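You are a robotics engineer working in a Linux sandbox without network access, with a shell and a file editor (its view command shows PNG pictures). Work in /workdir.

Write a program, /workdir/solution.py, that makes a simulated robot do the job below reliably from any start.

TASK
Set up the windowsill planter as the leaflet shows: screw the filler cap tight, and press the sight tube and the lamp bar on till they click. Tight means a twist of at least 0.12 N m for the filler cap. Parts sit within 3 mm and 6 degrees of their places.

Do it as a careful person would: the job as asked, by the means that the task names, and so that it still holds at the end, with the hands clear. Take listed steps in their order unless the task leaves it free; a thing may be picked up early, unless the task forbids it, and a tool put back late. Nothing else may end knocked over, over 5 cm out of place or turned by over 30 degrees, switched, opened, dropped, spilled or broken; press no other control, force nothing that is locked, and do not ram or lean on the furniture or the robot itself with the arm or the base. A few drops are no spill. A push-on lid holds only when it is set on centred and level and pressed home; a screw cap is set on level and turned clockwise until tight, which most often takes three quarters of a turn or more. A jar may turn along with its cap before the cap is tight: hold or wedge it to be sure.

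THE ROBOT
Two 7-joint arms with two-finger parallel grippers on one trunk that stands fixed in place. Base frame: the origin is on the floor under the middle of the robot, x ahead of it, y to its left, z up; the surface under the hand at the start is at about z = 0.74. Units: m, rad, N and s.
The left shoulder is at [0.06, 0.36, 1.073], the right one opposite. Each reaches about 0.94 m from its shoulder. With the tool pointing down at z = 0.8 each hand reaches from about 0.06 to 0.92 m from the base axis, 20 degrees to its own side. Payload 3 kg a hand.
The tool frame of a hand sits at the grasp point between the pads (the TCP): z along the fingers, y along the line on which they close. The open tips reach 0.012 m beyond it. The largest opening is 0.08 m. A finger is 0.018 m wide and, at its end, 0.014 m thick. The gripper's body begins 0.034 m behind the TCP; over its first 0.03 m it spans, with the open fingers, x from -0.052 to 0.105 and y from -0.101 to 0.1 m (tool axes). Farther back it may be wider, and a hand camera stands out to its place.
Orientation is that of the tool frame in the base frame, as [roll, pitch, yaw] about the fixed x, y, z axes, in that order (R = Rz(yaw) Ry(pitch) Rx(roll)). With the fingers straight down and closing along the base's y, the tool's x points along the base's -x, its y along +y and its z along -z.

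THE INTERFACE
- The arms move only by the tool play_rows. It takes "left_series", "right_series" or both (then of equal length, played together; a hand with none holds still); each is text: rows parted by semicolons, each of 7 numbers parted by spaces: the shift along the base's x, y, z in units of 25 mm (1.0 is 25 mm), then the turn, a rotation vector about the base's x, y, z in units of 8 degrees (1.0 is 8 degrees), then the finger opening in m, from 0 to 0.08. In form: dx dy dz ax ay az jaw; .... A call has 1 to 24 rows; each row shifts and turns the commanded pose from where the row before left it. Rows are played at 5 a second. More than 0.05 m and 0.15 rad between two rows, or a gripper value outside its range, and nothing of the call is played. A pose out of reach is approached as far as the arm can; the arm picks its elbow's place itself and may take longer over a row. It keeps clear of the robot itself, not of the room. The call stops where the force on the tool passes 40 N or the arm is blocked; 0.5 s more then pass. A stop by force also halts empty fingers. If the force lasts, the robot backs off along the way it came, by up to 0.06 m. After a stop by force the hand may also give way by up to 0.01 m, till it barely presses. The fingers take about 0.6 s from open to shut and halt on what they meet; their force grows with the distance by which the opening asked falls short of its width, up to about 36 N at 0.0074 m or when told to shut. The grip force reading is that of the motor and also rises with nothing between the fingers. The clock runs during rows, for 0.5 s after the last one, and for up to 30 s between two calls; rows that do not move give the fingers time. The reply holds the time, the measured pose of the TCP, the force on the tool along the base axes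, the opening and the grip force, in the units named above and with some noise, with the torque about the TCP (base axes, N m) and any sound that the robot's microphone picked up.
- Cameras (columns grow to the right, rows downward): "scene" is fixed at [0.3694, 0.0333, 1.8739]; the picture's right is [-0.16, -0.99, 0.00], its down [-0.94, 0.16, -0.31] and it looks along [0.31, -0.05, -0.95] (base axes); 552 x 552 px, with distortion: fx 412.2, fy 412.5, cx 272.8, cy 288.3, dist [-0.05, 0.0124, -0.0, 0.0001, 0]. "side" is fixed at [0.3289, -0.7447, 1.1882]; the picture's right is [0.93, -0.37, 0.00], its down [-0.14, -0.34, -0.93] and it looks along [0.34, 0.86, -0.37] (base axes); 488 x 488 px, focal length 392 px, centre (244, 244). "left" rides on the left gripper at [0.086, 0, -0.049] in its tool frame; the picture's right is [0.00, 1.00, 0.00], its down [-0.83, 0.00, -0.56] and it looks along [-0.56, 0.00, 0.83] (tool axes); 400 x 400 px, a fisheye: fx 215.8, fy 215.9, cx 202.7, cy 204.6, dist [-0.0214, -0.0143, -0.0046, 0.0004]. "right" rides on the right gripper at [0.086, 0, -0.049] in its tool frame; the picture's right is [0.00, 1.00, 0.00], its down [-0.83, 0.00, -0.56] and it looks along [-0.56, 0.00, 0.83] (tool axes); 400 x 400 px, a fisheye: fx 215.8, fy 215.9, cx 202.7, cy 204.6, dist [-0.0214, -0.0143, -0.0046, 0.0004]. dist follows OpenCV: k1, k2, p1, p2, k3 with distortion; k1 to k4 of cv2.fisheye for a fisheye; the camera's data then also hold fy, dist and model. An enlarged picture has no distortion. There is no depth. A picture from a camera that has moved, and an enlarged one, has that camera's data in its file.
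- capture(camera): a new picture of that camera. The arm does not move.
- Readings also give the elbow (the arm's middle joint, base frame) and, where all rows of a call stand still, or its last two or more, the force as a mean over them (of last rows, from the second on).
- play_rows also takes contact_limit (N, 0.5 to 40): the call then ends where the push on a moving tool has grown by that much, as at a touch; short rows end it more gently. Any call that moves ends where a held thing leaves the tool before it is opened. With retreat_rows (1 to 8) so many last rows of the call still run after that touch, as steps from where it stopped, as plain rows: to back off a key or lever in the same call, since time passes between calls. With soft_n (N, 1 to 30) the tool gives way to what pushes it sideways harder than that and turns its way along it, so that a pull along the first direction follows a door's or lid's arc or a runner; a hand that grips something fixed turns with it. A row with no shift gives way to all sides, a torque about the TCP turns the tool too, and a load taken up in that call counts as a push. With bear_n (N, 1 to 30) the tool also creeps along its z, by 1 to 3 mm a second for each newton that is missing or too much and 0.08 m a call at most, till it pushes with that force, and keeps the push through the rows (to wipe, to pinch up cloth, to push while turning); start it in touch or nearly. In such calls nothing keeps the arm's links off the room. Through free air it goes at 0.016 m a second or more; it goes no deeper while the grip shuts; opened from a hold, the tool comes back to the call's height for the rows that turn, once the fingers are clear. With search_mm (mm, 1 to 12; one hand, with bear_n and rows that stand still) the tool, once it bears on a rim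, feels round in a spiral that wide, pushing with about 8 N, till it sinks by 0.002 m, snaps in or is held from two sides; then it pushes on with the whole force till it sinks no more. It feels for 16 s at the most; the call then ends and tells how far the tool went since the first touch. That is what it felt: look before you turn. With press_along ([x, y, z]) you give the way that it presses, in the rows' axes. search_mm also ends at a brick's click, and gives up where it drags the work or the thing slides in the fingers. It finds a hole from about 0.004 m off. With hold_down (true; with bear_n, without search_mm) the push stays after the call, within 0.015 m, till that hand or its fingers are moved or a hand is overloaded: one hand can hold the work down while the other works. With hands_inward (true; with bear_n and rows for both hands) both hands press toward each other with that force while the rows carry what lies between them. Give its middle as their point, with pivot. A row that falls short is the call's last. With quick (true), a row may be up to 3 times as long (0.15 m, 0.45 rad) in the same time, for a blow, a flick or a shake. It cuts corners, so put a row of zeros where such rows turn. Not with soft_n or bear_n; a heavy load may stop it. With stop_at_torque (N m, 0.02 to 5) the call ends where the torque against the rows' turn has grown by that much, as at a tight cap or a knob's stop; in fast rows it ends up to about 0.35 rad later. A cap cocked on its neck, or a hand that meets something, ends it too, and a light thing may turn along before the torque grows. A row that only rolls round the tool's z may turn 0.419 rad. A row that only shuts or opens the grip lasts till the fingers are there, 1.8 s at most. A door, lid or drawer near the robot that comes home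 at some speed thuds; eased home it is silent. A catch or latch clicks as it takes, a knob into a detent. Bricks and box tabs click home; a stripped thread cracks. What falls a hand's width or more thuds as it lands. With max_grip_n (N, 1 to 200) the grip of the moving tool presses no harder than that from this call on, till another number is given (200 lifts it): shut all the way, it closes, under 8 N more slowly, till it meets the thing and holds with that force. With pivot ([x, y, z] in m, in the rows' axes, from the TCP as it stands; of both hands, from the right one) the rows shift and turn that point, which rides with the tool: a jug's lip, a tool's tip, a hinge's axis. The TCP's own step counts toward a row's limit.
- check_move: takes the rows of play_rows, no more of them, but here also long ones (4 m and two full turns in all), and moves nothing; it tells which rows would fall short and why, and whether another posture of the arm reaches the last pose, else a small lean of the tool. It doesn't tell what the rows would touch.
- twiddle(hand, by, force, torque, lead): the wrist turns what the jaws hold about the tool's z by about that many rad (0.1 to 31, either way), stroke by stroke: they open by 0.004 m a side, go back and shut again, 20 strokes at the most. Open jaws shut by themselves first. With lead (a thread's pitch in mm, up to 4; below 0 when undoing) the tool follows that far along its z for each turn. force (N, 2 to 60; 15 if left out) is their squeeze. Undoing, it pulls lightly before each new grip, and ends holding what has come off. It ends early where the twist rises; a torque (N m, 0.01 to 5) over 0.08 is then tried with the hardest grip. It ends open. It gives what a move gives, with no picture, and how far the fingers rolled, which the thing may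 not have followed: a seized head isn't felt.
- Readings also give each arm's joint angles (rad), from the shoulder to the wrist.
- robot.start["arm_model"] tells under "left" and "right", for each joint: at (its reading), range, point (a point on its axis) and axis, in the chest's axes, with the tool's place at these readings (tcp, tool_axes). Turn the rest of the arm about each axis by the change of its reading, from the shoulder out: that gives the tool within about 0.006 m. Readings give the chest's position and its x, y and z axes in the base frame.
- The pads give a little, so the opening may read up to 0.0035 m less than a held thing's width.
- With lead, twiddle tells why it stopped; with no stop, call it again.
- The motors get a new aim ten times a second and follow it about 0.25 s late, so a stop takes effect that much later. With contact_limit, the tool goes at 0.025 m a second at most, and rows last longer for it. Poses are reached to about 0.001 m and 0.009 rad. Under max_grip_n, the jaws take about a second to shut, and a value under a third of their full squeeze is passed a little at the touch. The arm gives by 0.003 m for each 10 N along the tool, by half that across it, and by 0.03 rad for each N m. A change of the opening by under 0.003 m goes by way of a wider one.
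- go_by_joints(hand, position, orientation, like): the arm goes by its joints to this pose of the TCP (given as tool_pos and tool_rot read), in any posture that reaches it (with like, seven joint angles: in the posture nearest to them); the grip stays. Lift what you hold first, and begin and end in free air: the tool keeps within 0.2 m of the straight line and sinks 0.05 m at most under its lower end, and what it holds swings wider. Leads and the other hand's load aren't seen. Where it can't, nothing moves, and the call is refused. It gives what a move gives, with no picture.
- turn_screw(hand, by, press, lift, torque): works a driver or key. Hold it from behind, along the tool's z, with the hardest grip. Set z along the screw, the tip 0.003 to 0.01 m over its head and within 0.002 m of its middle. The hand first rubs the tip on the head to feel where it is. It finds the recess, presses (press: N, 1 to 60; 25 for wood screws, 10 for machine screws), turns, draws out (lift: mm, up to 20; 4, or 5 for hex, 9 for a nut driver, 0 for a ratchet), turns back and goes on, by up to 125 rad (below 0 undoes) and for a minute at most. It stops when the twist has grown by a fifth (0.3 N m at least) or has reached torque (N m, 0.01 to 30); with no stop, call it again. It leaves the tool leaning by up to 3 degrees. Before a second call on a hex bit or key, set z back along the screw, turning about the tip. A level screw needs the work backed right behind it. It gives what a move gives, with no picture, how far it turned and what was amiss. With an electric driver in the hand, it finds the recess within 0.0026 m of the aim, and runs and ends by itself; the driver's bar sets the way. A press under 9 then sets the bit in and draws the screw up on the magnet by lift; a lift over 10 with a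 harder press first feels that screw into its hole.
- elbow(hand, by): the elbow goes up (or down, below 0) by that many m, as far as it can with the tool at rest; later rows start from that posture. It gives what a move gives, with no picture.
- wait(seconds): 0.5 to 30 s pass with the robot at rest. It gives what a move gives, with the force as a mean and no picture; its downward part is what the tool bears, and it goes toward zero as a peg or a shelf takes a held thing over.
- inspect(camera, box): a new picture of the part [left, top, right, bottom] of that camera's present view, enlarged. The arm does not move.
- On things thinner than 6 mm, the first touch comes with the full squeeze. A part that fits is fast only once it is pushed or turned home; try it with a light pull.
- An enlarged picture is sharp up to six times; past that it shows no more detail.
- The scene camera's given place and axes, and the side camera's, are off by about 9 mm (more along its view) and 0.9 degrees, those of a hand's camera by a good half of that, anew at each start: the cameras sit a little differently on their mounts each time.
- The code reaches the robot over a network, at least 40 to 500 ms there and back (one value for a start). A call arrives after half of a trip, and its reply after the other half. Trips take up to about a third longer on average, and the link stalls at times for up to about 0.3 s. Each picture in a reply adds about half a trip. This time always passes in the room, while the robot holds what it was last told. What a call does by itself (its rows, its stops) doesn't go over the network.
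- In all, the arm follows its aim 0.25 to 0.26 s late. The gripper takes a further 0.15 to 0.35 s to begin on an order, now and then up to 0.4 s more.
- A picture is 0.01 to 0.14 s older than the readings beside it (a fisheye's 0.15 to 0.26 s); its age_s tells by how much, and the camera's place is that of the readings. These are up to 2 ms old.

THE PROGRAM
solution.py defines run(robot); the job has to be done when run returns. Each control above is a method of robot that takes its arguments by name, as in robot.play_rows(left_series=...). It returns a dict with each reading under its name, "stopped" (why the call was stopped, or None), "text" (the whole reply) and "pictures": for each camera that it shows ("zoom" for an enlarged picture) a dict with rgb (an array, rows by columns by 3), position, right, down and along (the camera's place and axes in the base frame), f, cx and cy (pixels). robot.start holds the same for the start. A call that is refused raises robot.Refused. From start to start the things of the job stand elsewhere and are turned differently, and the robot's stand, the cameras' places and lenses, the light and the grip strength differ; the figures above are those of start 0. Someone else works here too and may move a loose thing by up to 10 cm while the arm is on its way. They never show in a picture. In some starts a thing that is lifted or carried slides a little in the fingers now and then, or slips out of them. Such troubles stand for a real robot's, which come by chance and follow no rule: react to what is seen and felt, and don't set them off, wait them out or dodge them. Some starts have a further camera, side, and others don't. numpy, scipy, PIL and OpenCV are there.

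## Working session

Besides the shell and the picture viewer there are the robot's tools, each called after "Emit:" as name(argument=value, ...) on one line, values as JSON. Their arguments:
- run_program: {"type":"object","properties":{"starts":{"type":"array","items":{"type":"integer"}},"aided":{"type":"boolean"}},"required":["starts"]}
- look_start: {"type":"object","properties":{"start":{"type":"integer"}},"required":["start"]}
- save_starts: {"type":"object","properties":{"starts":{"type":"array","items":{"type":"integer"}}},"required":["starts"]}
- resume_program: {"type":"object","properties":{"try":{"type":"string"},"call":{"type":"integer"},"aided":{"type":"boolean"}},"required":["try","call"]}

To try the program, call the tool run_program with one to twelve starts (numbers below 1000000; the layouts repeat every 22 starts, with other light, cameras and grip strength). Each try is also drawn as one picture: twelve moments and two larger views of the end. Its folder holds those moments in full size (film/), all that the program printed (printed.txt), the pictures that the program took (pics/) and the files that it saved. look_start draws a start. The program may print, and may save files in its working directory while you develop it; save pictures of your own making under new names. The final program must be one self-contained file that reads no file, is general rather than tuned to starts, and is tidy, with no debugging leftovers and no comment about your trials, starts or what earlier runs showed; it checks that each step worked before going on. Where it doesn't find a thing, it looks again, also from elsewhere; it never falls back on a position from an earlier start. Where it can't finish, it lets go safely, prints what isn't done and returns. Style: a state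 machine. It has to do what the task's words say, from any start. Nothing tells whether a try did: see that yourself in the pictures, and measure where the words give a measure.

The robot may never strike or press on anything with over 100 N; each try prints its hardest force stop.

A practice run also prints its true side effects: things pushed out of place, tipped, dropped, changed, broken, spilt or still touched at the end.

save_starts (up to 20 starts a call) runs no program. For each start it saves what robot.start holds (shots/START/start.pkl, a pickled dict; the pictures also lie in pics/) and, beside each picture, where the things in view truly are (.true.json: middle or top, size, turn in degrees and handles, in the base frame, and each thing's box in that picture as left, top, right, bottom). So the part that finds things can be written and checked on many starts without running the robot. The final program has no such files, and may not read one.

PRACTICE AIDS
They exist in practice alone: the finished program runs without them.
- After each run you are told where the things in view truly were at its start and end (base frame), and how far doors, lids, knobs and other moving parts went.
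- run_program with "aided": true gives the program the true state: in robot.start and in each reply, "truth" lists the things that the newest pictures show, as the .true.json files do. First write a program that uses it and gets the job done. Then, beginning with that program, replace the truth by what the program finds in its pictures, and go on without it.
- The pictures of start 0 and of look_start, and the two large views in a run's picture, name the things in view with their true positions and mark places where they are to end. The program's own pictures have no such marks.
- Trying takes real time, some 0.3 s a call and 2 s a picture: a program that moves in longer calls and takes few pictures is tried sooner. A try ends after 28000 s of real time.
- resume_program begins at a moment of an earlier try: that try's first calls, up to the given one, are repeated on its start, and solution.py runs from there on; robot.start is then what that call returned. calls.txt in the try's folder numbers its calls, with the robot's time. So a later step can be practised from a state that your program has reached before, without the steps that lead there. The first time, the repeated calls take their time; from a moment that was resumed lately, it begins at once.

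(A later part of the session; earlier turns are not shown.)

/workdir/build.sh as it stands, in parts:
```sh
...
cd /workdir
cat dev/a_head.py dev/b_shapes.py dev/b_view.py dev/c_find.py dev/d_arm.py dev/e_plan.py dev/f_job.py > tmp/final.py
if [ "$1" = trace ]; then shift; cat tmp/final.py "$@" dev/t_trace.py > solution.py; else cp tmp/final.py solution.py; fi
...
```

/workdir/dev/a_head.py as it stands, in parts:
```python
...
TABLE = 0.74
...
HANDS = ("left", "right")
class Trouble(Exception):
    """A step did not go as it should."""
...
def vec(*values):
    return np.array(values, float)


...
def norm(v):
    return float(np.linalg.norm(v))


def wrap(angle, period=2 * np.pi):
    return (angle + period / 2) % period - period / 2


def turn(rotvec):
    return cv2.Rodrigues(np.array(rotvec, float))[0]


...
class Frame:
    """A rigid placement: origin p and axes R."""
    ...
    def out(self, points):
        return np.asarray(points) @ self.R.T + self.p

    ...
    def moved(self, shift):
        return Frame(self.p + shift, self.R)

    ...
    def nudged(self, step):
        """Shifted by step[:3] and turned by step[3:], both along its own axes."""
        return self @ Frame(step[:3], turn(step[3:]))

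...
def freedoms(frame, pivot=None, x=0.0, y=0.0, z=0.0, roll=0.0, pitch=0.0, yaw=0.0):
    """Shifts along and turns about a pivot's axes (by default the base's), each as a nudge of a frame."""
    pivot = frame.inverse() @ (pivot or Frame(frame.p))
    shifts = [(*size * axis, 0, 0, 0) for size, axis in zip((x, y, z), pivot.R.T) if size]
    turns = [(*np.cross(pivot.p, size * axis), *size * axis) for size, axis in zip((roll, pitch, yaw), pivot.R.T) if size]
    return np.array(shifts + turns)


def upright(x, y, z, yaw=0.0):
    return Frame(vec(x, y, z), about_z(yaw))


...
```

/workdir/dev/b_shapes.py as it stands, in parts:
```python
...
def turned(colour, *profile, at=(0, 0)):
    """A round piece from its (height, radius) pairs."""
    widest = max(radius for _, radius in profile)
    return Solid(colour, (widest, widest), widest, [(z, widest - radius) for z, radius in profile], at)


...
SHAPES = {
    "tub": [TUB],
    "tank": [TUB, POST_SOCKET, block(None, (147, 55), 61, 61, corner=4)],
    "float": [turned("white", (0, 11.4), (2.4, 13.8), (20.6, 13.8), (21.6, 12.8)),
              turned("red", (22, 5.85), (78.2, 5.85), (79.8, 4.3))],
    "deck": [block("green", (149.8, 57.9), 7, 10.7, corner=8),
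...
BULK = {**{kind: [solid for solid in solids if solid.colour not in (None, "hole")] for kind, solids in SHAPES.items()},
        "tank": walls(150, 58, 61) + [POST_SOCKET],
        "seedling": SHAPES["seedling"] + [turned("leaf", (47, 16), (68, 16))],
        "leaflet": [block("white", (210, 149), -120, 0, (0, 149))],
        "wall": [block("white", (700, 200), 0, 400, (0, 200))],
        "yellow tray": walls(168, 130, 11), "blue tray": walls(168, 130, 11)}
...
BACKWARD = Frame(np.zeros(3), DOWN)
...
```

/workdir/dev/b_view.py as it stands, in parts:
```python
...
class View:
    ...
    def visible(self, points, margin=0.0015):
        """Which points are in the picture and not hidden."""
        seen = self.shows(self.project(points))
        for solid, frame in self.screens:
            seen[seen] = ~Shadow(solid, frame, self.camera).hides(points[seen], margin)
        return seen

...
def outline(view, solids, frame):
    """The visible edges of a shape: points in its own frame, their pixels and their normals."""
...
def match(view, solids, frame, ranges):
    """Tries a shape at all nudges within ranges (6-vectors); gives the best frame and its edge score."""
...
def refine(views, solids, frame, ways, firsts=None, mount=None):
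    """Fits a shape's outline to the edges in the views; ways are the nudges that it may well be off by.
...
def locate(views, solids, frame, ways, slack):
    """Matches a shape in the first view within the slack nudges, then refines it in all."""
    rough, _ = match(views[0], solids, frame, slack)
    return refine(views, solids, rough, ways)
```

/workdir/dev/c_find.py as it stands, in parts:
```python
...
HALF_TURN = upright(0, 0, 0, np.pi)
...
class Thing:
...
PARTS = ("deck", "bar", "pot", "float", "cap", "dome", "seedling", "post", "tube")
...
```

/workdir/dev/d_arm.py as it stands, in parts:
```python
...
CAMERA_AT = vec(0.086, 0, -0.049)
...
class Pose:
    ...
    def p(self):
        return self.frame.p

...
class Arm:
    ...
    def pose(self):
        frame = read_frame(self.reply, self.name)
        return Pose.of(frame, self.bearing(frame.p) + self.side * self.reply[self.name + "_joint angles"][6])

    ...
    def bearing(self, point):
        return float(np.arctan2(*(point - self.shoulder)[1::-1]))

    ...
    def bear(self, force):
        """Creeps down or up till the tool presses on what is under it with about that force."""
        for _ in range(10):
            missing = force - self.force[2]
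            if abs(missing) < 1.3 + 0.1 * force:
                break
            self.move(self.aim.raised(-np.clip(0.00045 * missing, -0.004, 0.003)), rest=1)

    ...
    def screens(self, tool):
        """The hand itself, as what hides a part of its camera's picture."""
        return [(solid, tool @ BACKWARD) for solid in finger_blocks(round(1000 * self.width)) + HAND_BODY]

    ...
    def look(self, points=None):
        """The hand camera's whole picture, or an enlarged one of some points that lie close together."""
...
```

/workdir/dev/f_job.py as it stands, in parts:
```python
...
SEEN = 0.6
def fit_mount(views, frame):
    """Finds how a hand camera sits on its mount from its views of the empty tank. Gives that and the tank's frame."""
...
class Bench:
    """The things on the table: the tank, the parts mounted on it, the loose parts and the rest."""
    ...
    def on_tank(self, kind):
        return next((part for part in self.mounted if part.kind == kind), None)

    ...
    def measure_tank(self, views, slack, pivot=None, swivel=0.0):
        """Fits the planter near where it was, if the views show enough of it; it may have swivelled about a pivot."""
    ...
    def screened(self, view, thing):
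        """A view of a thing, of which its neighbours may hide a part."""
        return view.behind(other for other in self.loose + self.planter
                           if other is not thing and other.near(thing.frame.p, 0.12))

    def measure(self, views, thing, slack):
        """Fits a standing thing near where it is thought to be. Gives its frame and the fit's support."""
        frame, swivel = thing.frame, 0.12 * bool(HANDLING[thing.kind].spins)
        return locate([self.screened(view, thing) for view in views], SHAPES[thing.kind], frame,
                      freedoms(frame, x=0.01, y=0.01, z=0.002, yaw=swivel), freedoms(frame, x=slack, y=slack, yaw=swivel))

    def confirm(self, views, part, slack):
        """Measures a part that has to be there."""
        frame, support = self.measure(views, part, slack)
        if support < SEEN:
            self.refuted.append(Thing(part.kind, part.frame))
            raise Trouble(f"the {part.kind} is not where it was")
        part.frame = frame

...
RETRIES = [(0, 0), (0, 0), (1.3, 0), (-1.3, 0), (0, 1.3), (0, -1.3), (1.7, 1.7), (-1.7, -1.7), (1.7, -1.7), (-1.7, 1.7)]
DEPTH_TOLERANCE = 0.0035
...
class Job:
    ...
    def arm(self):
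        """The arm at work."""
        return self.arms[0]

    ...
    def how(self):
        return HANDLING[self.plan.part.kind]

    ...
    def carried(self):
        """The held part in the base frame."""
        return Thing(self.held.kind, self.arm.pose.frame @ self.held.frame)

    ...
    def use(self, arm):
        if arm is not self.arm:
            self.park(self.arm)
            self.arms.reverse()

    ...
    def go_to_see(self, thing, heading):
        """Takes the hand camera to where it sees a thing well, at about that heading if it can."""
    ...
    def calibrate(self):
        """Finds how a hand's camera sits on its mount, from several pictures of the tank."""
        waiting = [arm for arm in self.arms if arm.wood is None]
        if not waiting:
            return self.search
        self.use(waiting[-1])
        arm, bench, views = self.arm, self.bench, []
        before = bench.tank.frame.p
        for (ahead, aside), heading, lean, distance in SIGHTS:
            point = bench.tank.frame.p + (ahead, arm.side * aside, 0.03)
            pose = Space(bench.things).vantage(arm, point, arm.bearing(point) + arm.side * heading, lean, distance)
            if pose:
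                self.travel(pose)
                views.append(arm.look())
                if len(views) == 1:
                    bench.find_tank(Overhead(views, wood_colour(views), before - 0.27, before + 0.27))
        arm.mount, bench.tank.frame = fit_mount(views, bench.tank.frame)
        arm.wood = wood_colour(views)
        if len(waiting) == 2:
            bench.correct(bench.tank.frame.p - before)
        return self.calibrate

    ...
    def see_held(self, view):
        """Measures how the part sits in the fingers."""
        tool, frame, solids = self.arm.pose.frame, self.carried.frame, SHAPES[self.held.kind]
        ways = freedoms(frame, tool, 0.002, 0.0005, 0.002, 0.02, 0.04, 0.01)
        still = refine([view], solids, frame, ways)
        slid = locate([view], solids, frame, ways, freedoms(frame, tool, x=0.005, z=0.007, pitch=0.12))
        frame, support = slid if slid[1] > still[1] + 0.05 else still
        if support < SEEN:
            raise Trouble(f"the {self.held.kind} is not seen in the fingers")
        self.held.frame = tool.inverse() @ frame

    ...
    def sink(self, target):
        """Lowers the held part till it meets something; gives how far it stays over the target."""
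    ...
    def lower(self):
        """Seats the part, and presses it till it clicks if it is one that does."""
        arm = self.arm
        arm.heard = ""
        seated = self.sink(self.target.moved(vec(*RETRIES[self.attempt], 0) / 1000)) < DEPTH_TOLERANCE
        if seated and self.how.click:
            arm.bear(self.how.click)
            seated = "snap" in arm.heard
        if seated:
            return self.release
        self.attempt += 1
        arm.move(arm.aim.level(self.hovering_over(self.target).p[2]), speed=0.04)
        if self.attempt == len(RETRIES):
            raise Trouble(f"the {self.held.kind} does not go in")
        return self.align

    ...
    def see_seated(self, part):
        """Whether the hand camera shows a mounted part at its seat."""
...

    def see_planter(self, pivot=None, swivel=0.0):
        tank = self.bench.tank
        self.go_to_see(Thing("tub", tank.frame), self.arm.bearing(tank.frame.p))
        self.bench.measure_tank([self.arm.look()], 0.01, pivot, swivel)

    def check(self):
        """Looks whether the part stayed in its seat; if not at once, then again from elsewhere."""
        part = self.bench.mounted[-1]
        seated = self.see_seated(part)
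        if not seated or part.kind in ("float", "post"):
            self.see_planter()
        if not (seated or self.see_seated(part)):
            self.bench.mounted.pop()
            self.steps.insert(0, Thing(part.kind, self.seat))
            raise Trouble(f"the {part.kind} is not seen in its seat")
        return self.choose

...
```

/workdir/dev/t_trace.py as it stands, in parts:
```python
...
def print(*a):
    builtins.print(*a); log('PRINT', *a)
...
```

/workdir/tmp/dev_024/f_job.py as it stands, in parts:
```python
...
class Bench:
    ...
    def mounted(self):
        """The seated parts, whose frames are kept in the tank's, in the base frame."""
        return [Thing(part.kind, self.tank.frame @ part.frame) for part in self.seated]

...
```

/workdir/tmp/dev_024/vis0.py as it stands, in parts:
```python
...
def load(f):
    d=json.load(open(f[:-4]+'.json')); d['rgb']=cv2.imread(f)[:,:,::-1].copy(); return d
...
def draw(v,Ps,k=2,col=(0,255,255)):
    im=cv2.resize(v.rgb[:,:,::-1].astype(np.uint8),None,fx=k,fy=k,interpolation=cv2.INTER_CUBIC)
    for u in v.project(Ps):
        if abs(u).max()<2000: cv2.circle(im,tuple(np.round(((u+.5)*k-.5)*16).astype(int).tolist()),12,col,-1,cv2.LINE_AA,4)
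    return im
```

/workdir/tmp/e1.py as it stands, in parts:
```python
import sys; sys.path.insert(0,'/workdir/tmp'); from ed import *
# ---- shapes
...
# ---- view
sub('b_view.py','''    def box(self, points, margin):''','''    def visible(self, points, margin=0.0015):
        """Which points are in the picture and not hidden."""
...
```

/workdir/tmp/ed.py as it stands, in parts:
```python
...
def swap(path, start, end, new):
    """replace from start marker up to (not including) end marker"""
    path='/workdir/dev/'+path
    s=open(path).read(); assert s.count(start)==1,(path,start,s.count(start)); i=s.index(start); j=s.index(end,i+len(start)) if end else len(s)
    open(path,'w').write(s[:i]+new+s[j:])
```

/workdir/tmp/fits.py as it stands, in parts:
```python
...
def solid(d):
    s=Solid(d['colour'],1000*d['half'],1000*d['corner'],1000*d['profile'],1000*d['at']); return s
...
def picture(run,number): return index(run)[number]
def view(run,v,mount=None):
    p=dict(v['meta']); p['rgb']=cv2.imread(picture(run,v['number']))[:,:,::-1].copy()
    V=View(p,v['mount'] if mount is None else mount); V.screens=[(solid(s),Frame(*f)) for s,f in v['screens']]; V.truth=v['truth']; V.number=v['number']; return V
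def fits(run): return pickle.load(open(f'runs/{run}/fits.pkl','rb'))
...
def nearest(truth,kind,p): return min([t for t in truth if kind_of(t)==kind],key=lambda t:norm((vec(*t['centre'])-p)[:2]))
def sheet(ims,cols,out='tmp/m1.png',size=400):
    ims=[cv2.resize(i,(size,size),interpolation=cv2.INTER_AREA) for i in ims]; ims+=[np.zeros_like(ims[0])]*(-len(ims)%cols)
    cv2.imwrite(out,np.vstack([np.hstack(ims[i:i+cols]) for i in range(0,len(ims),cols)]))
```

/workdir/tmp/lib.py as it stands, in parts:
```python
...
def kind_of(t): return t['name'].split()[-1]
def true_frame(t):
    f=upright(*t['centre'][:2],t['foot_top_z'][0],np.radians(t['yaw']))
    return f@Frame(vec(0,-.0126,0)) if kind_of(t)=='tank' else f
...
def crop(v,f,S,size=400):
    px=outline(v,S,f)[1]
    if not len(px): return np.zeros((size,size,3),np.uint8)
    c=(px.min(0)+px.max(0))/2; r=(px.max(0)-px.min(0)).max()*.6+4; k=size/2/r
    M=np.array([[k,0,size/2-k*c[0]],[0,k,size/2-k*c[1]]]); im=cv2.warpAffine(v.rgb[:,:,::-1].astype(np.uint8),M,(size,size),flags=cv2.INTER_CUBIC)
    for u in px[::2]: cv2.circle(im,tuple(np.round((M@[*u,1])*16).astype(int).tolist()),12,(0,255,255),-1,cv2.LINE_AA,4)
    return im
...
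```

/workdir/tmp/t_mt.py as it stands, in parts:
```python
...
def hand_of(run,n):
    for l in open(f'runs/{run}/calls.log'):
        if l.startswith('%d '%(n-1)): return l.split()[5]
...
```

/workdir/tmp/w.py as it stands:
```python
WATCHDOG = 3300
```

```bash
cd /workdir; cat > tmp/e3.py <<'E'
import sys; sys.path.insert(0,'/workdir/tmp'); from ed import *
sub('f_job.py','self.use(waiting[-1])','self.use(waiting[0])')
swap('f_job.py','''        seated = self.sink(self.target.moved(''','''        if seated:
            return self.release''','''        short = self.sink(self.target.moved(vec(*RETRIES[self.attempt], 0) / 1000))
        if self.how.click and short < 2 * DEPTH_TOLERANCE:
            arm.bear(self.how.click)
        seated = "snap" in arm.heard if self.how.click else short < DEPTH_TOLERANCE
''')
swap('f_job.py','    def see_planter(','''        if not (seated or self.see_seated(part)):''','''    def see_planter(self, pivot=None, swivel=0.0):
        bench = self.bench
        self.go_to_see(bench.on_tank("deck") or bench.tank, self.arm.bearing(bench.tank.frame.p))
        bench.measure_tank([self.arm.look()], 0.01, pivot, swivel)

    def check(self):
        """Looks whether the part stayed in its seat; measures the planter now if the next part would hide it."""
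        part = self.bench.mounted[-1]
        seated = self.see_seated(part)
        if not seated or any(step.kind in ("deck", "bar") for step in self.steps[:1]):
            self.see_planter()
''')
E
python3 tmp/e3.py; ./build.sh trace tmp/w.py; cat tmp/t_cal3.py | head -12
cat > tmp/t_n1.py <<'E'
from fits import *
from t_mt import hand_of
def retool(v):
    tool=v.screens[0][1]@BACKWARD; v.given=Frame(tool.out(CAMERA_AT),v.given.R); v.camera=v.given; return v
def calviews(run,hand):
    F=[f for f in fits(run) if f['who'] in('fit_mount','<listcomp>')]
    vs={f['views'][0]['number']:f['views'][0] for f in F if hand in picture(run,f['views'][0]['number'])}
    V=[retool(view(run,v)) for v in vs.values()][:7]
    T=true_frame([t for v in V for t in v.truth if kind_of(t)=='tank'][0]); return V,upright(*T.p[:2],TABLE,T.yaw)
if __name__=='__main__':
  M={}; rng=np.random.default_rng(0)
  for s in (44,48,49,51,53,55,58,59,60,61,64,65):
    for hand in HANDS:
        run=f'024_start{s}'; V,T=calviews(run,hand); t=time.time()
        g=(T@HALF_TURN if rng.random()<.5 else T).nudged(rng.normal(size=6)*(.005,.005,0,0,0,.02))
        m,f=fit_mount(V,g); M[s,hand[0]]=m
        print(s,hand[0],(1000*m).round(1),(1000*(f.p-T.p)[:2]).round(1),'yaw %.1f'%np.degrees(wrap(f.yaw-T.yaw)),'sup %.2f'%refine(V,SHAPES['tank'],f,1e-6*np.eye(6))[1],'%.1fs'%(time.time()-t),flush=True)
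  pickle.dump(M,open('tmp/mounts24b.pkl','wb'))
E
cd tmp; export OMP_NUM_THREADS=1; timeout 550 python3 t_n1.py
```

```text
1848 solution.py
from fits import *
def calviews(run,hand):
    F=[f for f in fits(run) if f['who']=='fit_mount']
    vs={f['views'][0]['number']:f['views'][0] for f in F if hand in picture(run,f['views'][0]['number'])}
    V=[view(run,v) for v in vs.values()]
    T=true_frame([t for v in V for t in v.truth if kind_of(t)=='tank'][0]); return V,upright(*T.p[:2],TABLE,T.yaw)
if __name__=='__main__':
  ims=[]
  for s,hand in ((51,'right'),(60,'left'),(61,'left')):
    V,T=calviews(f'024_start{s}',hand); S=SHAPES['tank'][::2]
    frame=T; mount=np.zeros(6)
    for slack in (0.03, 0.006, 0.003,0.003,0.003):
44 l [-1.   0.3 -1.2  3.   4.7  0.2] [-1.1 -0. ] yaw 0.4 sup 0.83 7.6s
44 r [  0.1   0.9  -4.3 -14.2  -1.7   1.6] [-1.1 -0.3] yaw 0.3 sup 0.90 7.6s
48 l [ 2.4 -5.  -2.1  6.2 -2.7 -4.3] [0.2 0.5] yaw 0.5 sup 0.95 7.5s
48 r [ 0.7 -2.4 -0.1  3.9 -9.1 -8.5] [0.3 0.7] yaw 0.5 sup 0.89 7.2s
49 l [ 4.5  3.8 -2.1  4.5  1.2  7.7] [-0.8 -0.1] yaw 0.1 sup 0.84 8.1s
49 r [-2.2  5.7 -8.2  6.4 -0.9 -3.4] [-0.6 -0. ] yaw 0.1 sup 0.92 7.5s
51 l [-1.3  3.5 -1.   4.2 -4.8 -0.4] [-0.9 -0.8] yaw -0.4 sup 0.95 6.2s
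51 r [-0.2 -2.8  0.2  2.1 -4.1 -3.8] [-1.  -0.8] yaw -0.6 sup 0.87 5.5s
53 l [ 2.4  1.7 -7.1  4.9  2.6  3.2] [-0.7 -0.7] yaw -0.2 sup 0.86 5.3s
53 r [ 4.9  1.9  7.  -1.5  6.3 -0.2] [-0.4 -0.8] yaw -0.4 sup 0.92 5.2s
55 l [  8.5  -1.2  17.   -4.1   4.2 -14. ] [ 0.1 -0. ] yaw 0.0 sup 0.87 5.6s
55 r [ 1.8  1.9 -4.   0.9 -7.8  2.8] [ 0.1 -0.4] yaw 0.1 sup 0.91 5.0s
58 l [ 0.3 -3.3 -3.3 -3.5  6.7  3.4] [-0.1  0.1] yaw 0.1 sup 0.87 5.5s
58 r [-0.1 -0.  -0.1 -0.3 -7.  -2.5] [-0.1 -0.1] yaw 0.0 sup 0.88 5.2s
59 l [ 4.6  1.5 -8.2  2.4 -2.9  2.2] [-0.1 -0.6] yaw 0.3 sup 0.92 4.9s
59 r [  1.9  -0.7 -12.5   8.9   1.1  -7.9] [-0.1 -0.3] yaw 0.3 sup 0.93 5.1s
60 l [ 7.6 -9.6  1.4 -4.5  5.1 -6. ] [-0.2  0.2] yaw 0.1 sup 0.86 5.0s
60 r [ 0.7 -6.   1.5 -2.7  2.3 -1.5] [-0.  -0.4] yaw -0.1 sup 0.92 5.0s
count differs 024_start61 198 199
61 l [ 1.5 -0.6 -1.5  8.1 -8.9  1.9] [0.3 0.5] yaw 0.2 sup 0.89 5.0s
61 r [-0.6 -0.6  7.6  3.1  4.3 -2.8] [0.5 0.2] yaw 0.2 sup 0.91 5.5s
64 l [ 4.3 -2.7 -8.6 -8.  -1.4 -0. ] [0.  0.3] yaw 0.0 sup 0.86 6.8s
64 r [-1.2  2.2 -0.4  5.5  8.7 -2.9] [ 0.2 -0. ] yaw -0.0 sup 0.90 5.9s
65 l [ -4.4   3.9   2.7  -6.4  -3.3 -10.1] [-0.6 -0.3] yaw -0.2 sup 0.90 5.9s
65 r [ 0.4  4.1  3.6 -3.2 -4.5 -3.6] [-0.8 -0. ] yaw -0.2 sup 0.92 6.6s
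```

```bash
cd /workdir/tmp; cat > t_n2.py <<'E'
from t_n1 import *
M=pickle.load(open('tmp/mounts24b.pkl','rb'))
def recal(run,f):
    m=M[int(run.split('start')[1]),hand_of(run,f['views'][0]['number'])]; vs=[retool(view(run,v)) for v in f['views']]
    for v in vs: v.camera=v.given.nudged(m)
    return vs
if __name__=='__main__':
  R={}
  for s in (44,49,51,53,55,59,60,64,65):
    run=f'024_start{s}'
    for f in fits(run):
        if f['who']!='measure_tank' or f['support']<.3 or len(f['views'])>1: continue
        vs=recal(run,f); S=[solid(x) for x in f['solids']]; T=true_frame([t for t in vs[0].truth if kind_of(t)=='tank'][0]); g=Frame(*f['frame'])
        if abs(wrap(g.yaw-T.yaw))>1: continue
        old=[copy.copy(v) for v in vs]
        for v in old:
            v.screens=[(copy.copy(a),b) for a,b in v.screens]
            for a,b in v.screens: a.colour='hand'
        row=[]
        for name,views in (('old',old),('new',vs)):
            o,su=locate(views,S,g,f['ways'],f['slack']); yaw=wrap(o.yaw-T.yaw,np.pi); n=len(outline(views[0],S,g)[0])
            e=1000*(o.p-T.p); R.setdefault(name,[]).append((*e,1000*.124*yaw,su,n)); row.append('%s %.2f n%d'%(np.array([*e,124*yaw]).round(1),su,n))
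        if max(np.abs(R[k][-1][:2]).max() for k in R)>1.8 or min(R[k][-1][4] for k in R)<.6: print(s,vs[0].number,*row)
  for k,v in R.items(): v=np.array(v); print(k,len(v),'rms',np.sqrt((v**2).mean(0)),'sup',np.percentile(v[:,4],[0,5,50]))
E
cat > t_n3.py <<'E'
from t_n2 import *
R=[]
for s in (44,48,49,51,53,55,59,60,64,65):
    run=f'024_start{s}'
    for f in fits(run):
        if f['who']!='see_held': continue
        vs=recal(run,f); S=[solid(x) for x in f['solids']]; g=Frame(*f['frame']); tool=vs[0].screens[0][1]@BACKWARD
        ways=freedoms(g, tool, 0.002, 0.0005, 0.002, 0.02, 0.04, 0.01)
        a=refine(vs,S,g,ways); b=locate(vs,S,g,ways,freedoms(g, tool, x=0.005, z=0.007, pitch=0.12))
        ts=[t for t in vs[0].truth if kind_of(t)==f['kind']]
        if not ts: continue
        own = np.vstack([q.points for q in BULK[f['kind']]] + [[(0, 0, 0)]]); c=(own.min(0)+own.max(0))/2
        t=min(ts,key=lambda t:norm(g.out(c)-t['centre'])); E=[1000*(x[0].out(c)-t['centre']) for x in(a,b)]
        pick=int(b[1]>a[1]+.05); R.append((norm(E[0][:2]),norm(E[1][:2]),norm(E[pick][:2])))
        if norm(E[0]-E[1])>1.5 or norm(E[pick][:2])>2: print(s,vs[0].number,f['kind'],'tilt',t['tilt'],*['%s %.2f t%.1f'%(e.round(1),x[1],np.degrees(x[0].tilt)) for e,x in zip(E,(a,b))],'->',pick)
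R=np.array(R); print(len(R),np.sqrt((R**2).mean(0)),R.max(0))
E
export OMP_NUM_THREADS=1; (timeout 550 python3 t_n2.py > o2.txt 2>&1 &) ; timeout 550 python3 t_n3.py; sleep 20; cat o2.txt
```

```text
44 311 pot tilt 0 [ 0.7  1.2 -0.5] 0.98 t0.4 [ 0.6 -0.2 -3.5] 0.88 t0.6 -> 0
49 125 cap tilt 1 [ 0.2  0.4 -0.6] 0.94 t0.7 [ 0.9 -0.6 -1.6] 0.93 t2.4 -> 0
49 310 pot tilt 0 [1.5 0.3 0.4] 1.00 t0.5 [ 0.4 -0.6 -2.7] 0.87 t0.5 -> 0
51 334 pot tilt 0 [-1.9  1.7  3.5] 0.76 t0.6 [-0.2 -0.5 -2.9] 0.87 t0.4 -> 1
51 418 seedling tilt 0 [-0.9 -1.5  2.6] 0.79 t1.6 [-0.6 -1.   0.1] 0.98 t0.8 -> 1
53 319 pot tilt 0 [0.5 0.5 0.1] 0.96 t0.2 [ 0.7 -1.1 -3.1] 0.88 t0.6 -> 0
53 459 seedling tilt 11 [-2.3  3.7  5.2] 0.54 t1.0 [-6.6  9.8  1.2] 0.63 t1.0 -> 1
55 294 pot tilt 0 [-3.1  2.   7.5] 0.53 t1.4 [-0.7  0.6 -0.3] 0.99 t0.4 -> 1
59 419 post tilt 0 [-0.7  0.7  0.3] 0.96 t0.3 [-0.4  0.7 -1.7] 0.96 t0.6 -> 0
60 106 deck tilt 0 [ 0.3 -2.4  1.2] 0.60 t1.0 [-0.3  0.1 -0.7] 0.94 t0.5 -> 1
65 346 pot tilt 0 [-1.1  0.6  0.1] 0.93 t0.2 [ 0.3  0.1 -2.1] 0.88 t0.6 -> 0
65 492 post tilt 0 [-0.   0.3 -0.8] 0.94 t0.3 [-0.2  0.3 -2.9] 0.96 t0.4 -> 0
112 [0.96 1.33 1.33] [ 4.32 11.82 11.82]
44 87 [-3.9 -0.2  1.   4.1] 0.65 n121 [-3.9 -0.2  1.   4.1] 0.65 n121
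44 539 [ 1.2  2.3 -0.9  0.7] 0.97 n33 [ 1.2  2.3 -0.9  0.7] 0.97 n33
59 314 [-0.6  1.9 -0.6 -0.6] 0.92 n61 [-0.6  1.9 -0.6 -0.6] 0.92 n61
59 393 [ 0.1  2.  -1.2 -0.6] 0.91 n57 [ 0.1  2.  -1.2 -0.6] 0.91 n57
59 446 [-0.1  1.9 -0.7 -1. ] 0.98 n51 [-0.1  1.9 -0.7 -1. ] 0.98 n51
59 476 [-0.8  2.1 -1.5 -0.5] 0.89 n45 [-0.8  2.1 -1.5 -0.5] 0.89 n45
59 506 [-0.5  2.  -1.  -0.4] 0.73 n62 [-0.5  2.  -0.9 -0.4] 0.71 n62
65 469 [-1.1  2.  -2.  -0.4] 0.98 n59 [-1.1  1.9 -2.  -0.4] 0.97 n59
65 516 [ 2.4  1.4 -2.6 -1.1] 0.88 n32 [ 2.4  1.4 -2.6 -1.1] 0.88 n32
old 88 rms [ 0.94  1.08  1.14  0.78  0.91 78.97] sup [0.65 0.73 0.93]
new 88 rms [ 0.94  1.09  1.14  0.78  0.91 79.21] sup [0.65 0.72 0.93]
```

```bash
cd /workdir/tmp; cat > t_n4.py <<'E'
from t_n2 import *
ims=[]
run='024_start44'; f=[f for f in fits(run) if f['views'][0]['number']==87][0]; vs=recal(run,f); S=[solid(x) for x in f['solids']]; g=Frame(*f['frame'])
o,su=locate(vs,S,g,f['ways'],f['slack']); ims.append(draw(vs[0],[(S,o)],2)); T=true_frame([t for t in vs[0].truth if kind_of(t)=='tank'][0])
print(refine(vs,S,g,f['ways'])[1],1000*(refine(vs,S,g,f['ways'])[0].p-T.p),su,1000*(o.p-T.p))
run='024_start53'; f=[f for f in fits(run) if f['views'][0]['number']==459 and f['who']=='see_held'][0]; vs=recal(run,f); S=[solid(x) for x in f['solids']]; g=Frame(*f['frame'])
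ims.append(draw(vs[0],[(S,g)],2)); sheet(ims,2,size=750)
E
export OMP_NUM_THREADS=1; timeout 550 python3 t_n4.py; grep -n -B12 -A14 "#\[459\]" ../runs/024_start53/log.txt | grep -v refresh | cut -c1-170
```

```text
0.8688859939575195 [-1.19 -0.29  0.52] 0.6520072221755981 [-3.88 -0.24  1.01]
177-  plan seedling right worth 1.83 at 0.909,-0.173 h 3.32 lean 0.70 -> h -0.87 open 44 
178-pick t=744 #429 cpu 65 seedling
179-   fit pick         seedling #[431, 429] sup 0.95 n[264, 73] moved [-0.2 -0.2  0.8] err [-0.6 -1.1  0.2] tilt 0.0/0
180-  width 29.6
181-align t=765 #443 cpu 65 seedling
182-   fit measure_tank tank     #[446] sup 0.93 n[44] moved [ 0.1  1.7 -0.6] err [-0.2  0.7 -0.1] tilt 0.0/0 yaw -0.1
183-   fit see_held     seedling #[448] sup 0.63 n[180] moved [-5.9  6.1  6.6] err [-2.9  2.3  6.8] tilt 7.0/0
184-   fit measure_tank tank     #[446, 448] sup 0.98 n[44, 11] moved [ 0.  -1.2 -0.4] err [-0.2 -0.5  0.1] tilt 0.0/0 yaw -0.1
185-     #454 the force on the tool changed by as much as was asked; the commanded p   F [0.  0.8 1.9] z0.8687
186-  sink short 43.0 try 0 off [ 0.2 -0.4] F [0.  0.8 1.9]
187-align t=787 #455 cpu 66 seedling
188-   fit measure_tank tank     #[457] sup 0.96 n[45] moved [ 0.9 -0.2 -1.2] err [ 0.7 -0.6 -0.7] tilt 0.0/0 yaw 0.1
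189:   fit see_held     seedling #[459] sup 0.63 n[177] moved [-5.6  7.   6.6] err [-5.8  7.5 12.2] tilt 7.4/11
190-   fit measure_tank tank     #[457, 459] sup 0.87 n[45, 7] moved [ 0.  -2.  -1.4] err [ 0.7 -2.6 -0.9] tilt 0.0/0 yaw 0.1
191-     #463 the force on the tool passed its limit at 41 N (the readings are from    F [1.1 1.3 3.9] z0.8680
192-  EXC Trouble('stopped in row 2 (right hand): the force on the tool passed its limit at 41 N (the readings are from after the stop); the commanded pose is now the mea
193-PRINT Setback: stopped in row 2 (right hand): the force on the tool passed its limit at 41 N (the readings are from after the stop); the commanded pose is now the mea
194-recover t=798 #463 cpu 67 seedling
195-     #466 the force on the tool changed by as much as was asked; the commanded p   F [ 0.6 -0.6  0.2] z0.7953
196-survey t=814 #468 cpu 68 seedling
197-  found leaf(0.85,0.09) yell(0.64,0.46) blue(0.67,-0.24) wall(1.04,0.00) bar(0.66,-0.30) dome(0.71,-0.21) dome(0.66,-0.15) dome(0.55,-0.17) seed(0.89,-0.18) post(0.79
198-calibrate t=823 #477 cpu 74 seedling
199-  mount right [ 4.6  1.9  6.9 -1.8  7.4  0.4] drift [-21.1 -22.7   0. ] err [-0.3 -3.   0.5] tilt 0.0/0 yaw -0.0
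200-choose t=823 #477 cpu 74 seedling
201-  plan seedling right worth 2.68 at 0.892,-0.182 h 0.17 lean -0.50 -> h 0.87 open 44 
```

View /workdir/tmp/m1.png

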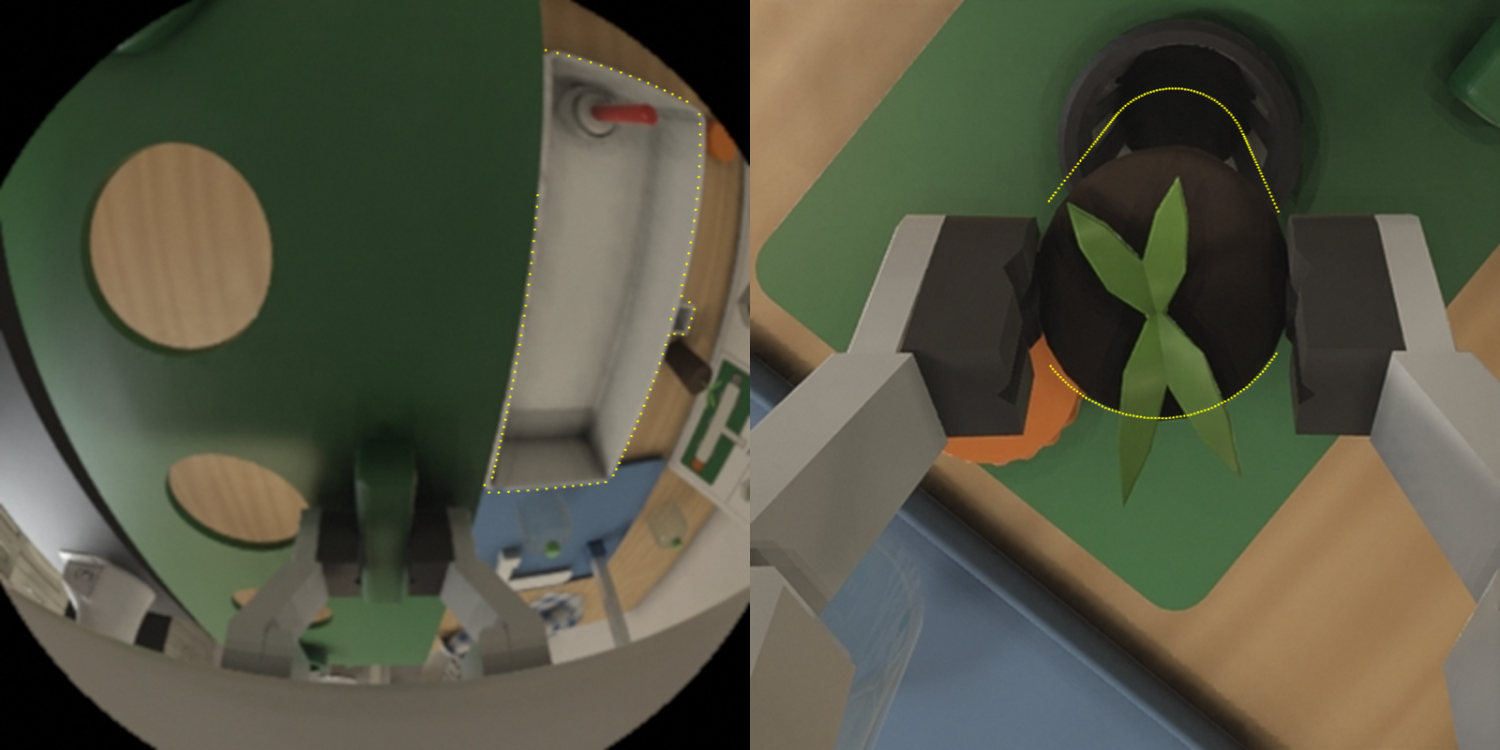

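```bash
cd /workdir/tmp; cat > t_n5.py <<'E'
from t_n2 import *
R={}
for s in map(int,sys.argv[1:]):
    run=f'024_start{s}'
    for f in fits(run):
        if f['who'] not in('measure_tank','pick','refresh') or f['support']<.3: continue
        vs=recal(run,f); S=[solid(x) for x in f['solids']]; g=Frame(*f['frame']); kind=f['kind']
        ts=[t for t in vs[0].truth if kind_of(t)==kind]
        if not ts or len(outline(vs[0],S,g)[0])<25: continue
        T=min((true_frame(t) for t in ts),key=lambda T:norm((T.p-g.p)[:2]))
        if norm((T.p-g.p)[:2])>.03 or (kind=='tank' and abs(wrap(g.yaw-T.yaw))>1): continue
        a=refine(vs,S,g,f['ways']); b=locate(vs,S,g,f['ways'],f['slack'])
        E=[1000*norm((x[0].p-T.p)[:2]) for x in(a,b)]
        R.setdefault(f['who'],[]).append((E[0],E[1],a[1],b[1]))
        if abs(E[0]-E[1])>1.2 and (abs(a[1]-b[1])<.12 or E[0]<E[1]) and (f['who']!='refresh' or max(a[1],b[1])>.7): print(s,vs[0].number,f['who'],kind,'prior %.1f %.2f matched %.1f %.2f'%(E[0],a[1],E[1],b[1]))
for k,v in R.items():
    v=np.array(v); print(k,len(v),'matched %.2f'%np.sqrt(np.mean(v[:,1]**2)),*['m%.2f: %.2f'%(m,np.sqrt(np.mean(np.where(v[:,3]>v[:,2]+m,v[:,1],v[:,0])**2))) for m in(-.05,-.02,0,.02,.05,.1)])
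E
cat > t_n6.py <<'E'
from t_n2 import *
run='024_start53'; f=[f for f in fits(run) if f['views'][0]['number']==459 and f['who']=='see_held'][0]; vs=recal(run,f); S=[solid(x) for x in f['solids']]; g=Frame(*f['frame']); tool=vs[0].screens[0][1]@BACKWARD
t=nearest(vs[0].truth,'seedling',g.p); print(t)
for S2 in (S,S+[turned(None,(46.8,15.5))]):
  for p in(-.3,-.2,-.1,0,.1,.2,.3):
    h=g.nudged(freedoms(g,tool,pitch=p or 1e-6)[0]); o,su=locate(vs,S2,h,freedoms(h, tool, 0.002, 0.0005, 0.002, 0.02, 0.04, 0.01),freedoms(h,tool,x=.005,z=.005,pitch=.05))
    print(p,'%.2f'%su,'tilt %.1f'%np.degrees(o.tilt),1000*(o.out((0,0,.034))-t['centre']))
E
export OMP_NUM_THREADS=1; (timeout 550 python3 t_n5.py 44 49 51 53 > o2.txt 2>&1 &) ; timeout 550 python3 t_n5.py 55 59 60 64 65; python3 t_n6.py; cat o2.txt
```

```text
55 509 refresh bar prior 1.2 0.71 matched 5.7 0.60
59 351 refresh post prior 3.3 0.72 matched 23.5 0.95
59 406 refresh seedling prior 4.0 0.48 matched 18.2 0.71
59 461 refresh dome prior 2.0 0.87 matched 3.9 0.87
59 490 refresh bar prior 1.4 0.71 matched 11.3 0.56
65 789 refresh bar prior 8.8 0.78 matched 0.3 0.72
refresh 185 matched 3.04 m-0.05: 3.15 m-0.02: 3.15 m0.00: 3.15 m0.02: 3.14 m0.05: 3.14 m0.10: 3.14
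pick 78 matched 0.60 m-0.05: 0.60 m-0.02: 0.60 m0.00: 0.60 m0.02: 0.62 m0.05: 0.62 m0.10: 0.62
measure_tank 99 matched 1.39 m-0.05: 1.38 m-0.02: 1.38 m0.00: 1.38 m0.02: 1.38 m0.05: 1.38 m0.10: 1.39
{'name': 'seedling', 'centre': [0.647, 0.031, 0.855], 'size': [0.031, 0.031, 0.068], 'yaw': 142.0, 'tilt': 11, 'foot_top_z': [0.818, 0.892]}
-0.3 0.89 tilt 16.9 [ 1.39 -0.82 -0.38]
-0.2 0.90 tilt 11.5 [0.64 0.11 0.11]
-0.1 0.90 tilt 11.4 [0.62 0.11 0.11]
0 0.63 tilt 2.0 [-1.33  2.49  2.61]
0.1 0.69 tilt 8.5 [-4.73  7.35 10.87]
0.2 0.66 tilt 10.6 [-4.03  6.38  9.24]
0.3 0.66 tilt 16.6 [-5.86  6.85 12.3 ]
-0.3 0.89 tilt 16.9 [ 1.39 -0.82 -0.38]
-0.2 0.89 tilt 11.5 [0.64 0.1  0.09]
-0.1 0.89 tilt 11.4 [0.62 0.11 0.12]
0 0.65 tilt 0.4 [-2.03  3.47  4.46]
0.1 0.69 tilt 8.5 [-4.74  7.39 11.24]
0.2 0.70 tilt 9.4 [-4.36  6.75  8.49]
0.3 0.67 tilt 13.7 [-6.65  8.26 12.76]
44 87 measure_tank tank prior 1.2 0.87 matched 3.9 0.65
44 87 measure_tank tank prior 1.2 0.87 matched 3.9 0.64
44 439 refresh bar prior 1.5 0.55 matched 11.8 0.80
44 439 refresh post prior 1.4 0.78 matched 10.1 0.83
49 514 refresh post prior 8.1 0.32 matched 22.2 0.92
53 429 refresh post prior 7.0 0.53 matched 15.1 0.83
53 507 refresh post prior 3.2 0.70 matched 22.7 0.97
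53 537 refresh post prior 20.2 0.83 matched 37.2 0.93
refresh 179 matched 4.81 m-0.05: 4.83 m-0.02: 4.55 m0.00: 4.55 m0.02: 4.55 m0.05: 4.55 m0.10: 3.83
pick 77 matched 0.75 m-0.05: 0.75 m-0.02: 0.75 m0.00: 0.75 m0.02: 0.75 m0.05: 0.75 m0.10: 0.75
measure_tank 62 matched 1.50 m-0.05: 1.35 m-0.02: 1.34 m0.00: 1.35 m0.02: 1.35 m0.05: 1.35 m0.10: 1.35
```

```bash
cd /workdir; cat > tmp/e4.py <<'E'
import sys; sys.path.insert(0,'/workdir/tmp'); from ed import *
swap('b_view.py','''    """Matches a shape in the first view within''',None,'''    """Refines a shape in all views, both as it stands and as the first view matches it within the slack nudges."""
    near, far = (refine(views, solids, guess, ways) for guess in (frame, match(views[0], solids, frame, slack)[0]))
    return far if far[1] > near[1] + 0.02 else near
''')
swap('f_job.py','''        """Measures how the part sits in the fingers."""''','''        if support < SEEN:
            raise Trouble(f"the {self.held.kind} is not seen in the fingers")''','''        """Measures how the part sits in the fingers, between which it may have slid or swung."""
        tool, before, fits = self.arm.pose.frame, self.carried.frame, []
        for swing in (0, -0.11, 0.11, -0.22, 0.22):
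            guess = tool @ Frame(np.zeros(3), turn((0, swing, 0))) @ self.held.frame
            frame, support = locate([view], SHAPES[self.held.kind], guess,
                                    freedoms(guess, tool, 0.002, 0.0005, 0.002, 0.02, 0.04, 0.01),
                                    freedoms(guess, tool, x=0.005, z=0.007, pitch=0.06))
            fits.append((support - 0.6 * abs(swing), frame))
            if support > 0.9:
                break
        support, frame = max(fits, key=lambda fit: fit[0])
''')
sub('f_job.py','tool, before, fits = self.arm.pose.frame, self.carried.frame, []','tool, fits = self.arm.pose.frame, []')
E
python3 tmp/e4.py; cd tmp; cat > t_n7.py <<'E'
from t_n2 import *
R=[]
for s in map(int,sys.argv[1:]):
    run=f'024_start{s}'
    for f in fits(run):
        if f['who'] not in('refresh',): continue
        g=Frame(*f['frame']); kind=f['kind']
        ts=[t for t in f['views'][0]['truth'] if kind_of(t)==kind]
        if not ts: continue
        T=min((true_frame(t) for t in ts),key=lambda T:norm((T.p-g.p)[:2]))
        if norm((T.p-g.p)[:2])>.02: continue
        vs=recal(run,f); B=Bench(); me=Thing(kind,g)
        B.loose=[Thing(kind_of(t),true_frame(t)) for t in vs[0].truth if kind_of(t) in PARTS+('tank',) and norm((true_frame(t).p-T.p))>.001]+[me]
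        vis=B.screened(vs[0],me).visible(me.skin).mean()
        if vis<.5: continue
        o,su=B.measure(vs,me,.015); e=1000*norm((o.p-T.p)[:2]); R.append((vis,su,e))
        if e>4 or su<.65: print(s,vs[0].number,kind,'vis %.2f sup %.2f err %.1f was %.1f'%(vis,su,e,1000*norm((g.p-T.p)[:2])))
R=np.array(R); ok=(R[:,0]>.9)&(R[:,1]>.7); print(len(R),ok.sum(),np.sqrt(np.mean(R[ok,2]**2)))
E
export OMP_NUM_THREADS=1; (timeout 550 python3 t_n7.py 44 49 51 53 > o2.txt 2>&1 &) ; timeout 550 python3 t_n7.py 55 59 60 64 65 > o3.txt; sleep 5; cat o2.txt; sort -u -k1,1 -k3,3 o3.txt
```

```text
44 69 pot vis 0.87 sup 1.00 err 5.0 was 5.1
44 69 tube vis 1.00 sup 0.99 err 4.1 was 4.9
44 439 bar vis 0.83 sup 0.82 err 11.7 was 7.1
44 466 bar vis 0.62 sup 0.82 err 12.7 was 12.5
44 493 bar vis 0.93 sup 0.85 err 5.2 was 13.6
49 514 post vis 0.59 sup 0.84 err 10.9 was 6.6
49 674 bar vis 1.00 sup 0.63 err 5.5 was 5.9
49 867 bar vis 1.00 sup 0.61 err 5.5 was 5.2
51 134 cap vis 1.00 sup 0.65 err 6.2 was 10.9
51 428 bar vis 1.00 sup 0.64 err 2.1 was 8.4
51 428 post vis 0.81 sup 0.87 err 4.9 was 10.7
53 42 seedling vis 0.52 sup 1.00 err 4.6 was 2.0
53 245 dome vis 0.86 sup 0.63 err 0.4 was 3.5
53 415 bar vis 0.75 sup 0.85 err 7.2 was 8.7
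53 429 post vis 0.60 sup 0.83 err 15.1 was 9.0
169 144 1.3029134050666564
177 134 2.2711187773855808
55 572 bar vis 1.00 sup 0.64 err 1.4 was 1.2
55 42 cap vis 1.00 sup 0.90 err 4.1 was 6.1
59 351 dome vis 0.78 sup 0.83 err 5.0 was 3.0
60 74 pot vis 1.00 sup 1.00 err 8.8 was 1.0
65 556 bar vis 1.00 sup 0.61 err 3.7 was 1.9
65 103 tube vis 1.00 sup 0.80 err 5.0 was 4.2
```

```bash
cd /workdir/tmp; cat > t_n8.py <<'E'
from t_n2 import *
ims=[]
for s,n in ((49,674),(55,572),(65,556),(59,578)):
    run=f'024_start{s}'; f=[f for f in fits(run) if f['views'][0]['number']==n and f['kind']=='bar'][0]; vs=recal(run,f); g=Frame(*f['frame']); t=nearest(vs[0].truth,'bar',g.p); T=true_frame(t)
    B=Bench(); o,su=B.measure(vs,Thing('bar',g),.02); print(t,1000*(g.p-T.p),1000*(o.p-T.p),su,refine(vs,SHAPES['bar'],T,1e-6*np.eye(6))[1])
    ims.append(crop(vs[0],o,SHAPES['bar'],700))
sheet(ims,2,size=700)
E
export OMP_NUM_THREADS=1; timeout 550 python3 t_n8.py
```

```text
{'name': 'lamp bar', 'centre': [0.645, -0.342, 0.753], 'size': [0.22, 0.109, 0.018], 'yaw': 0.0, 'tilt': 0, 'foot_top_z': [0.744, 0.762]} [ 5.32  2.64 -2.  ] [ 0.01  5.45 -5.93] 0.6344553828239441 0.6872246861457825
{'name': 'lamp bar', 'centre': [0.712, -0.296, 0.753], 'size': [0.22, 0.109, 0.018], 'yaw': 0.0, 'tilt': 0, 'foot_top_z': [0.744, 0.762]} [ 0.69 -0.93 -2.14] [-0.4  -1.34 -0.25] 0.6428571343421936 0.6000000238418579
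{'name': 'lamp bar', 'centre': [0.662, -0.346, 0.753], 'size': [0.22, 0.109, 0.018], 'yaw': 0.0, 'tilt': 0, 'foot_top_z': [0.744, 0.762]} [ 1.17 -1.56 -1.79] [-0.21  3.69 -0.45] 0.6143497824668884 0.6322869658470154
{'name': 'lamp bar', 'centre': [0.662, -0.346, 0.753], 'size': [0.22, 0.109, 0.018], 'yaw': 0.0, 'tilt': 0, 'foot_top_z': [0.744, 0.762]} [-0.12 -1.67 -4.84] [ 0.25 -0.06 -0.26] 0.8161435127258301 0.8161435127258301
```

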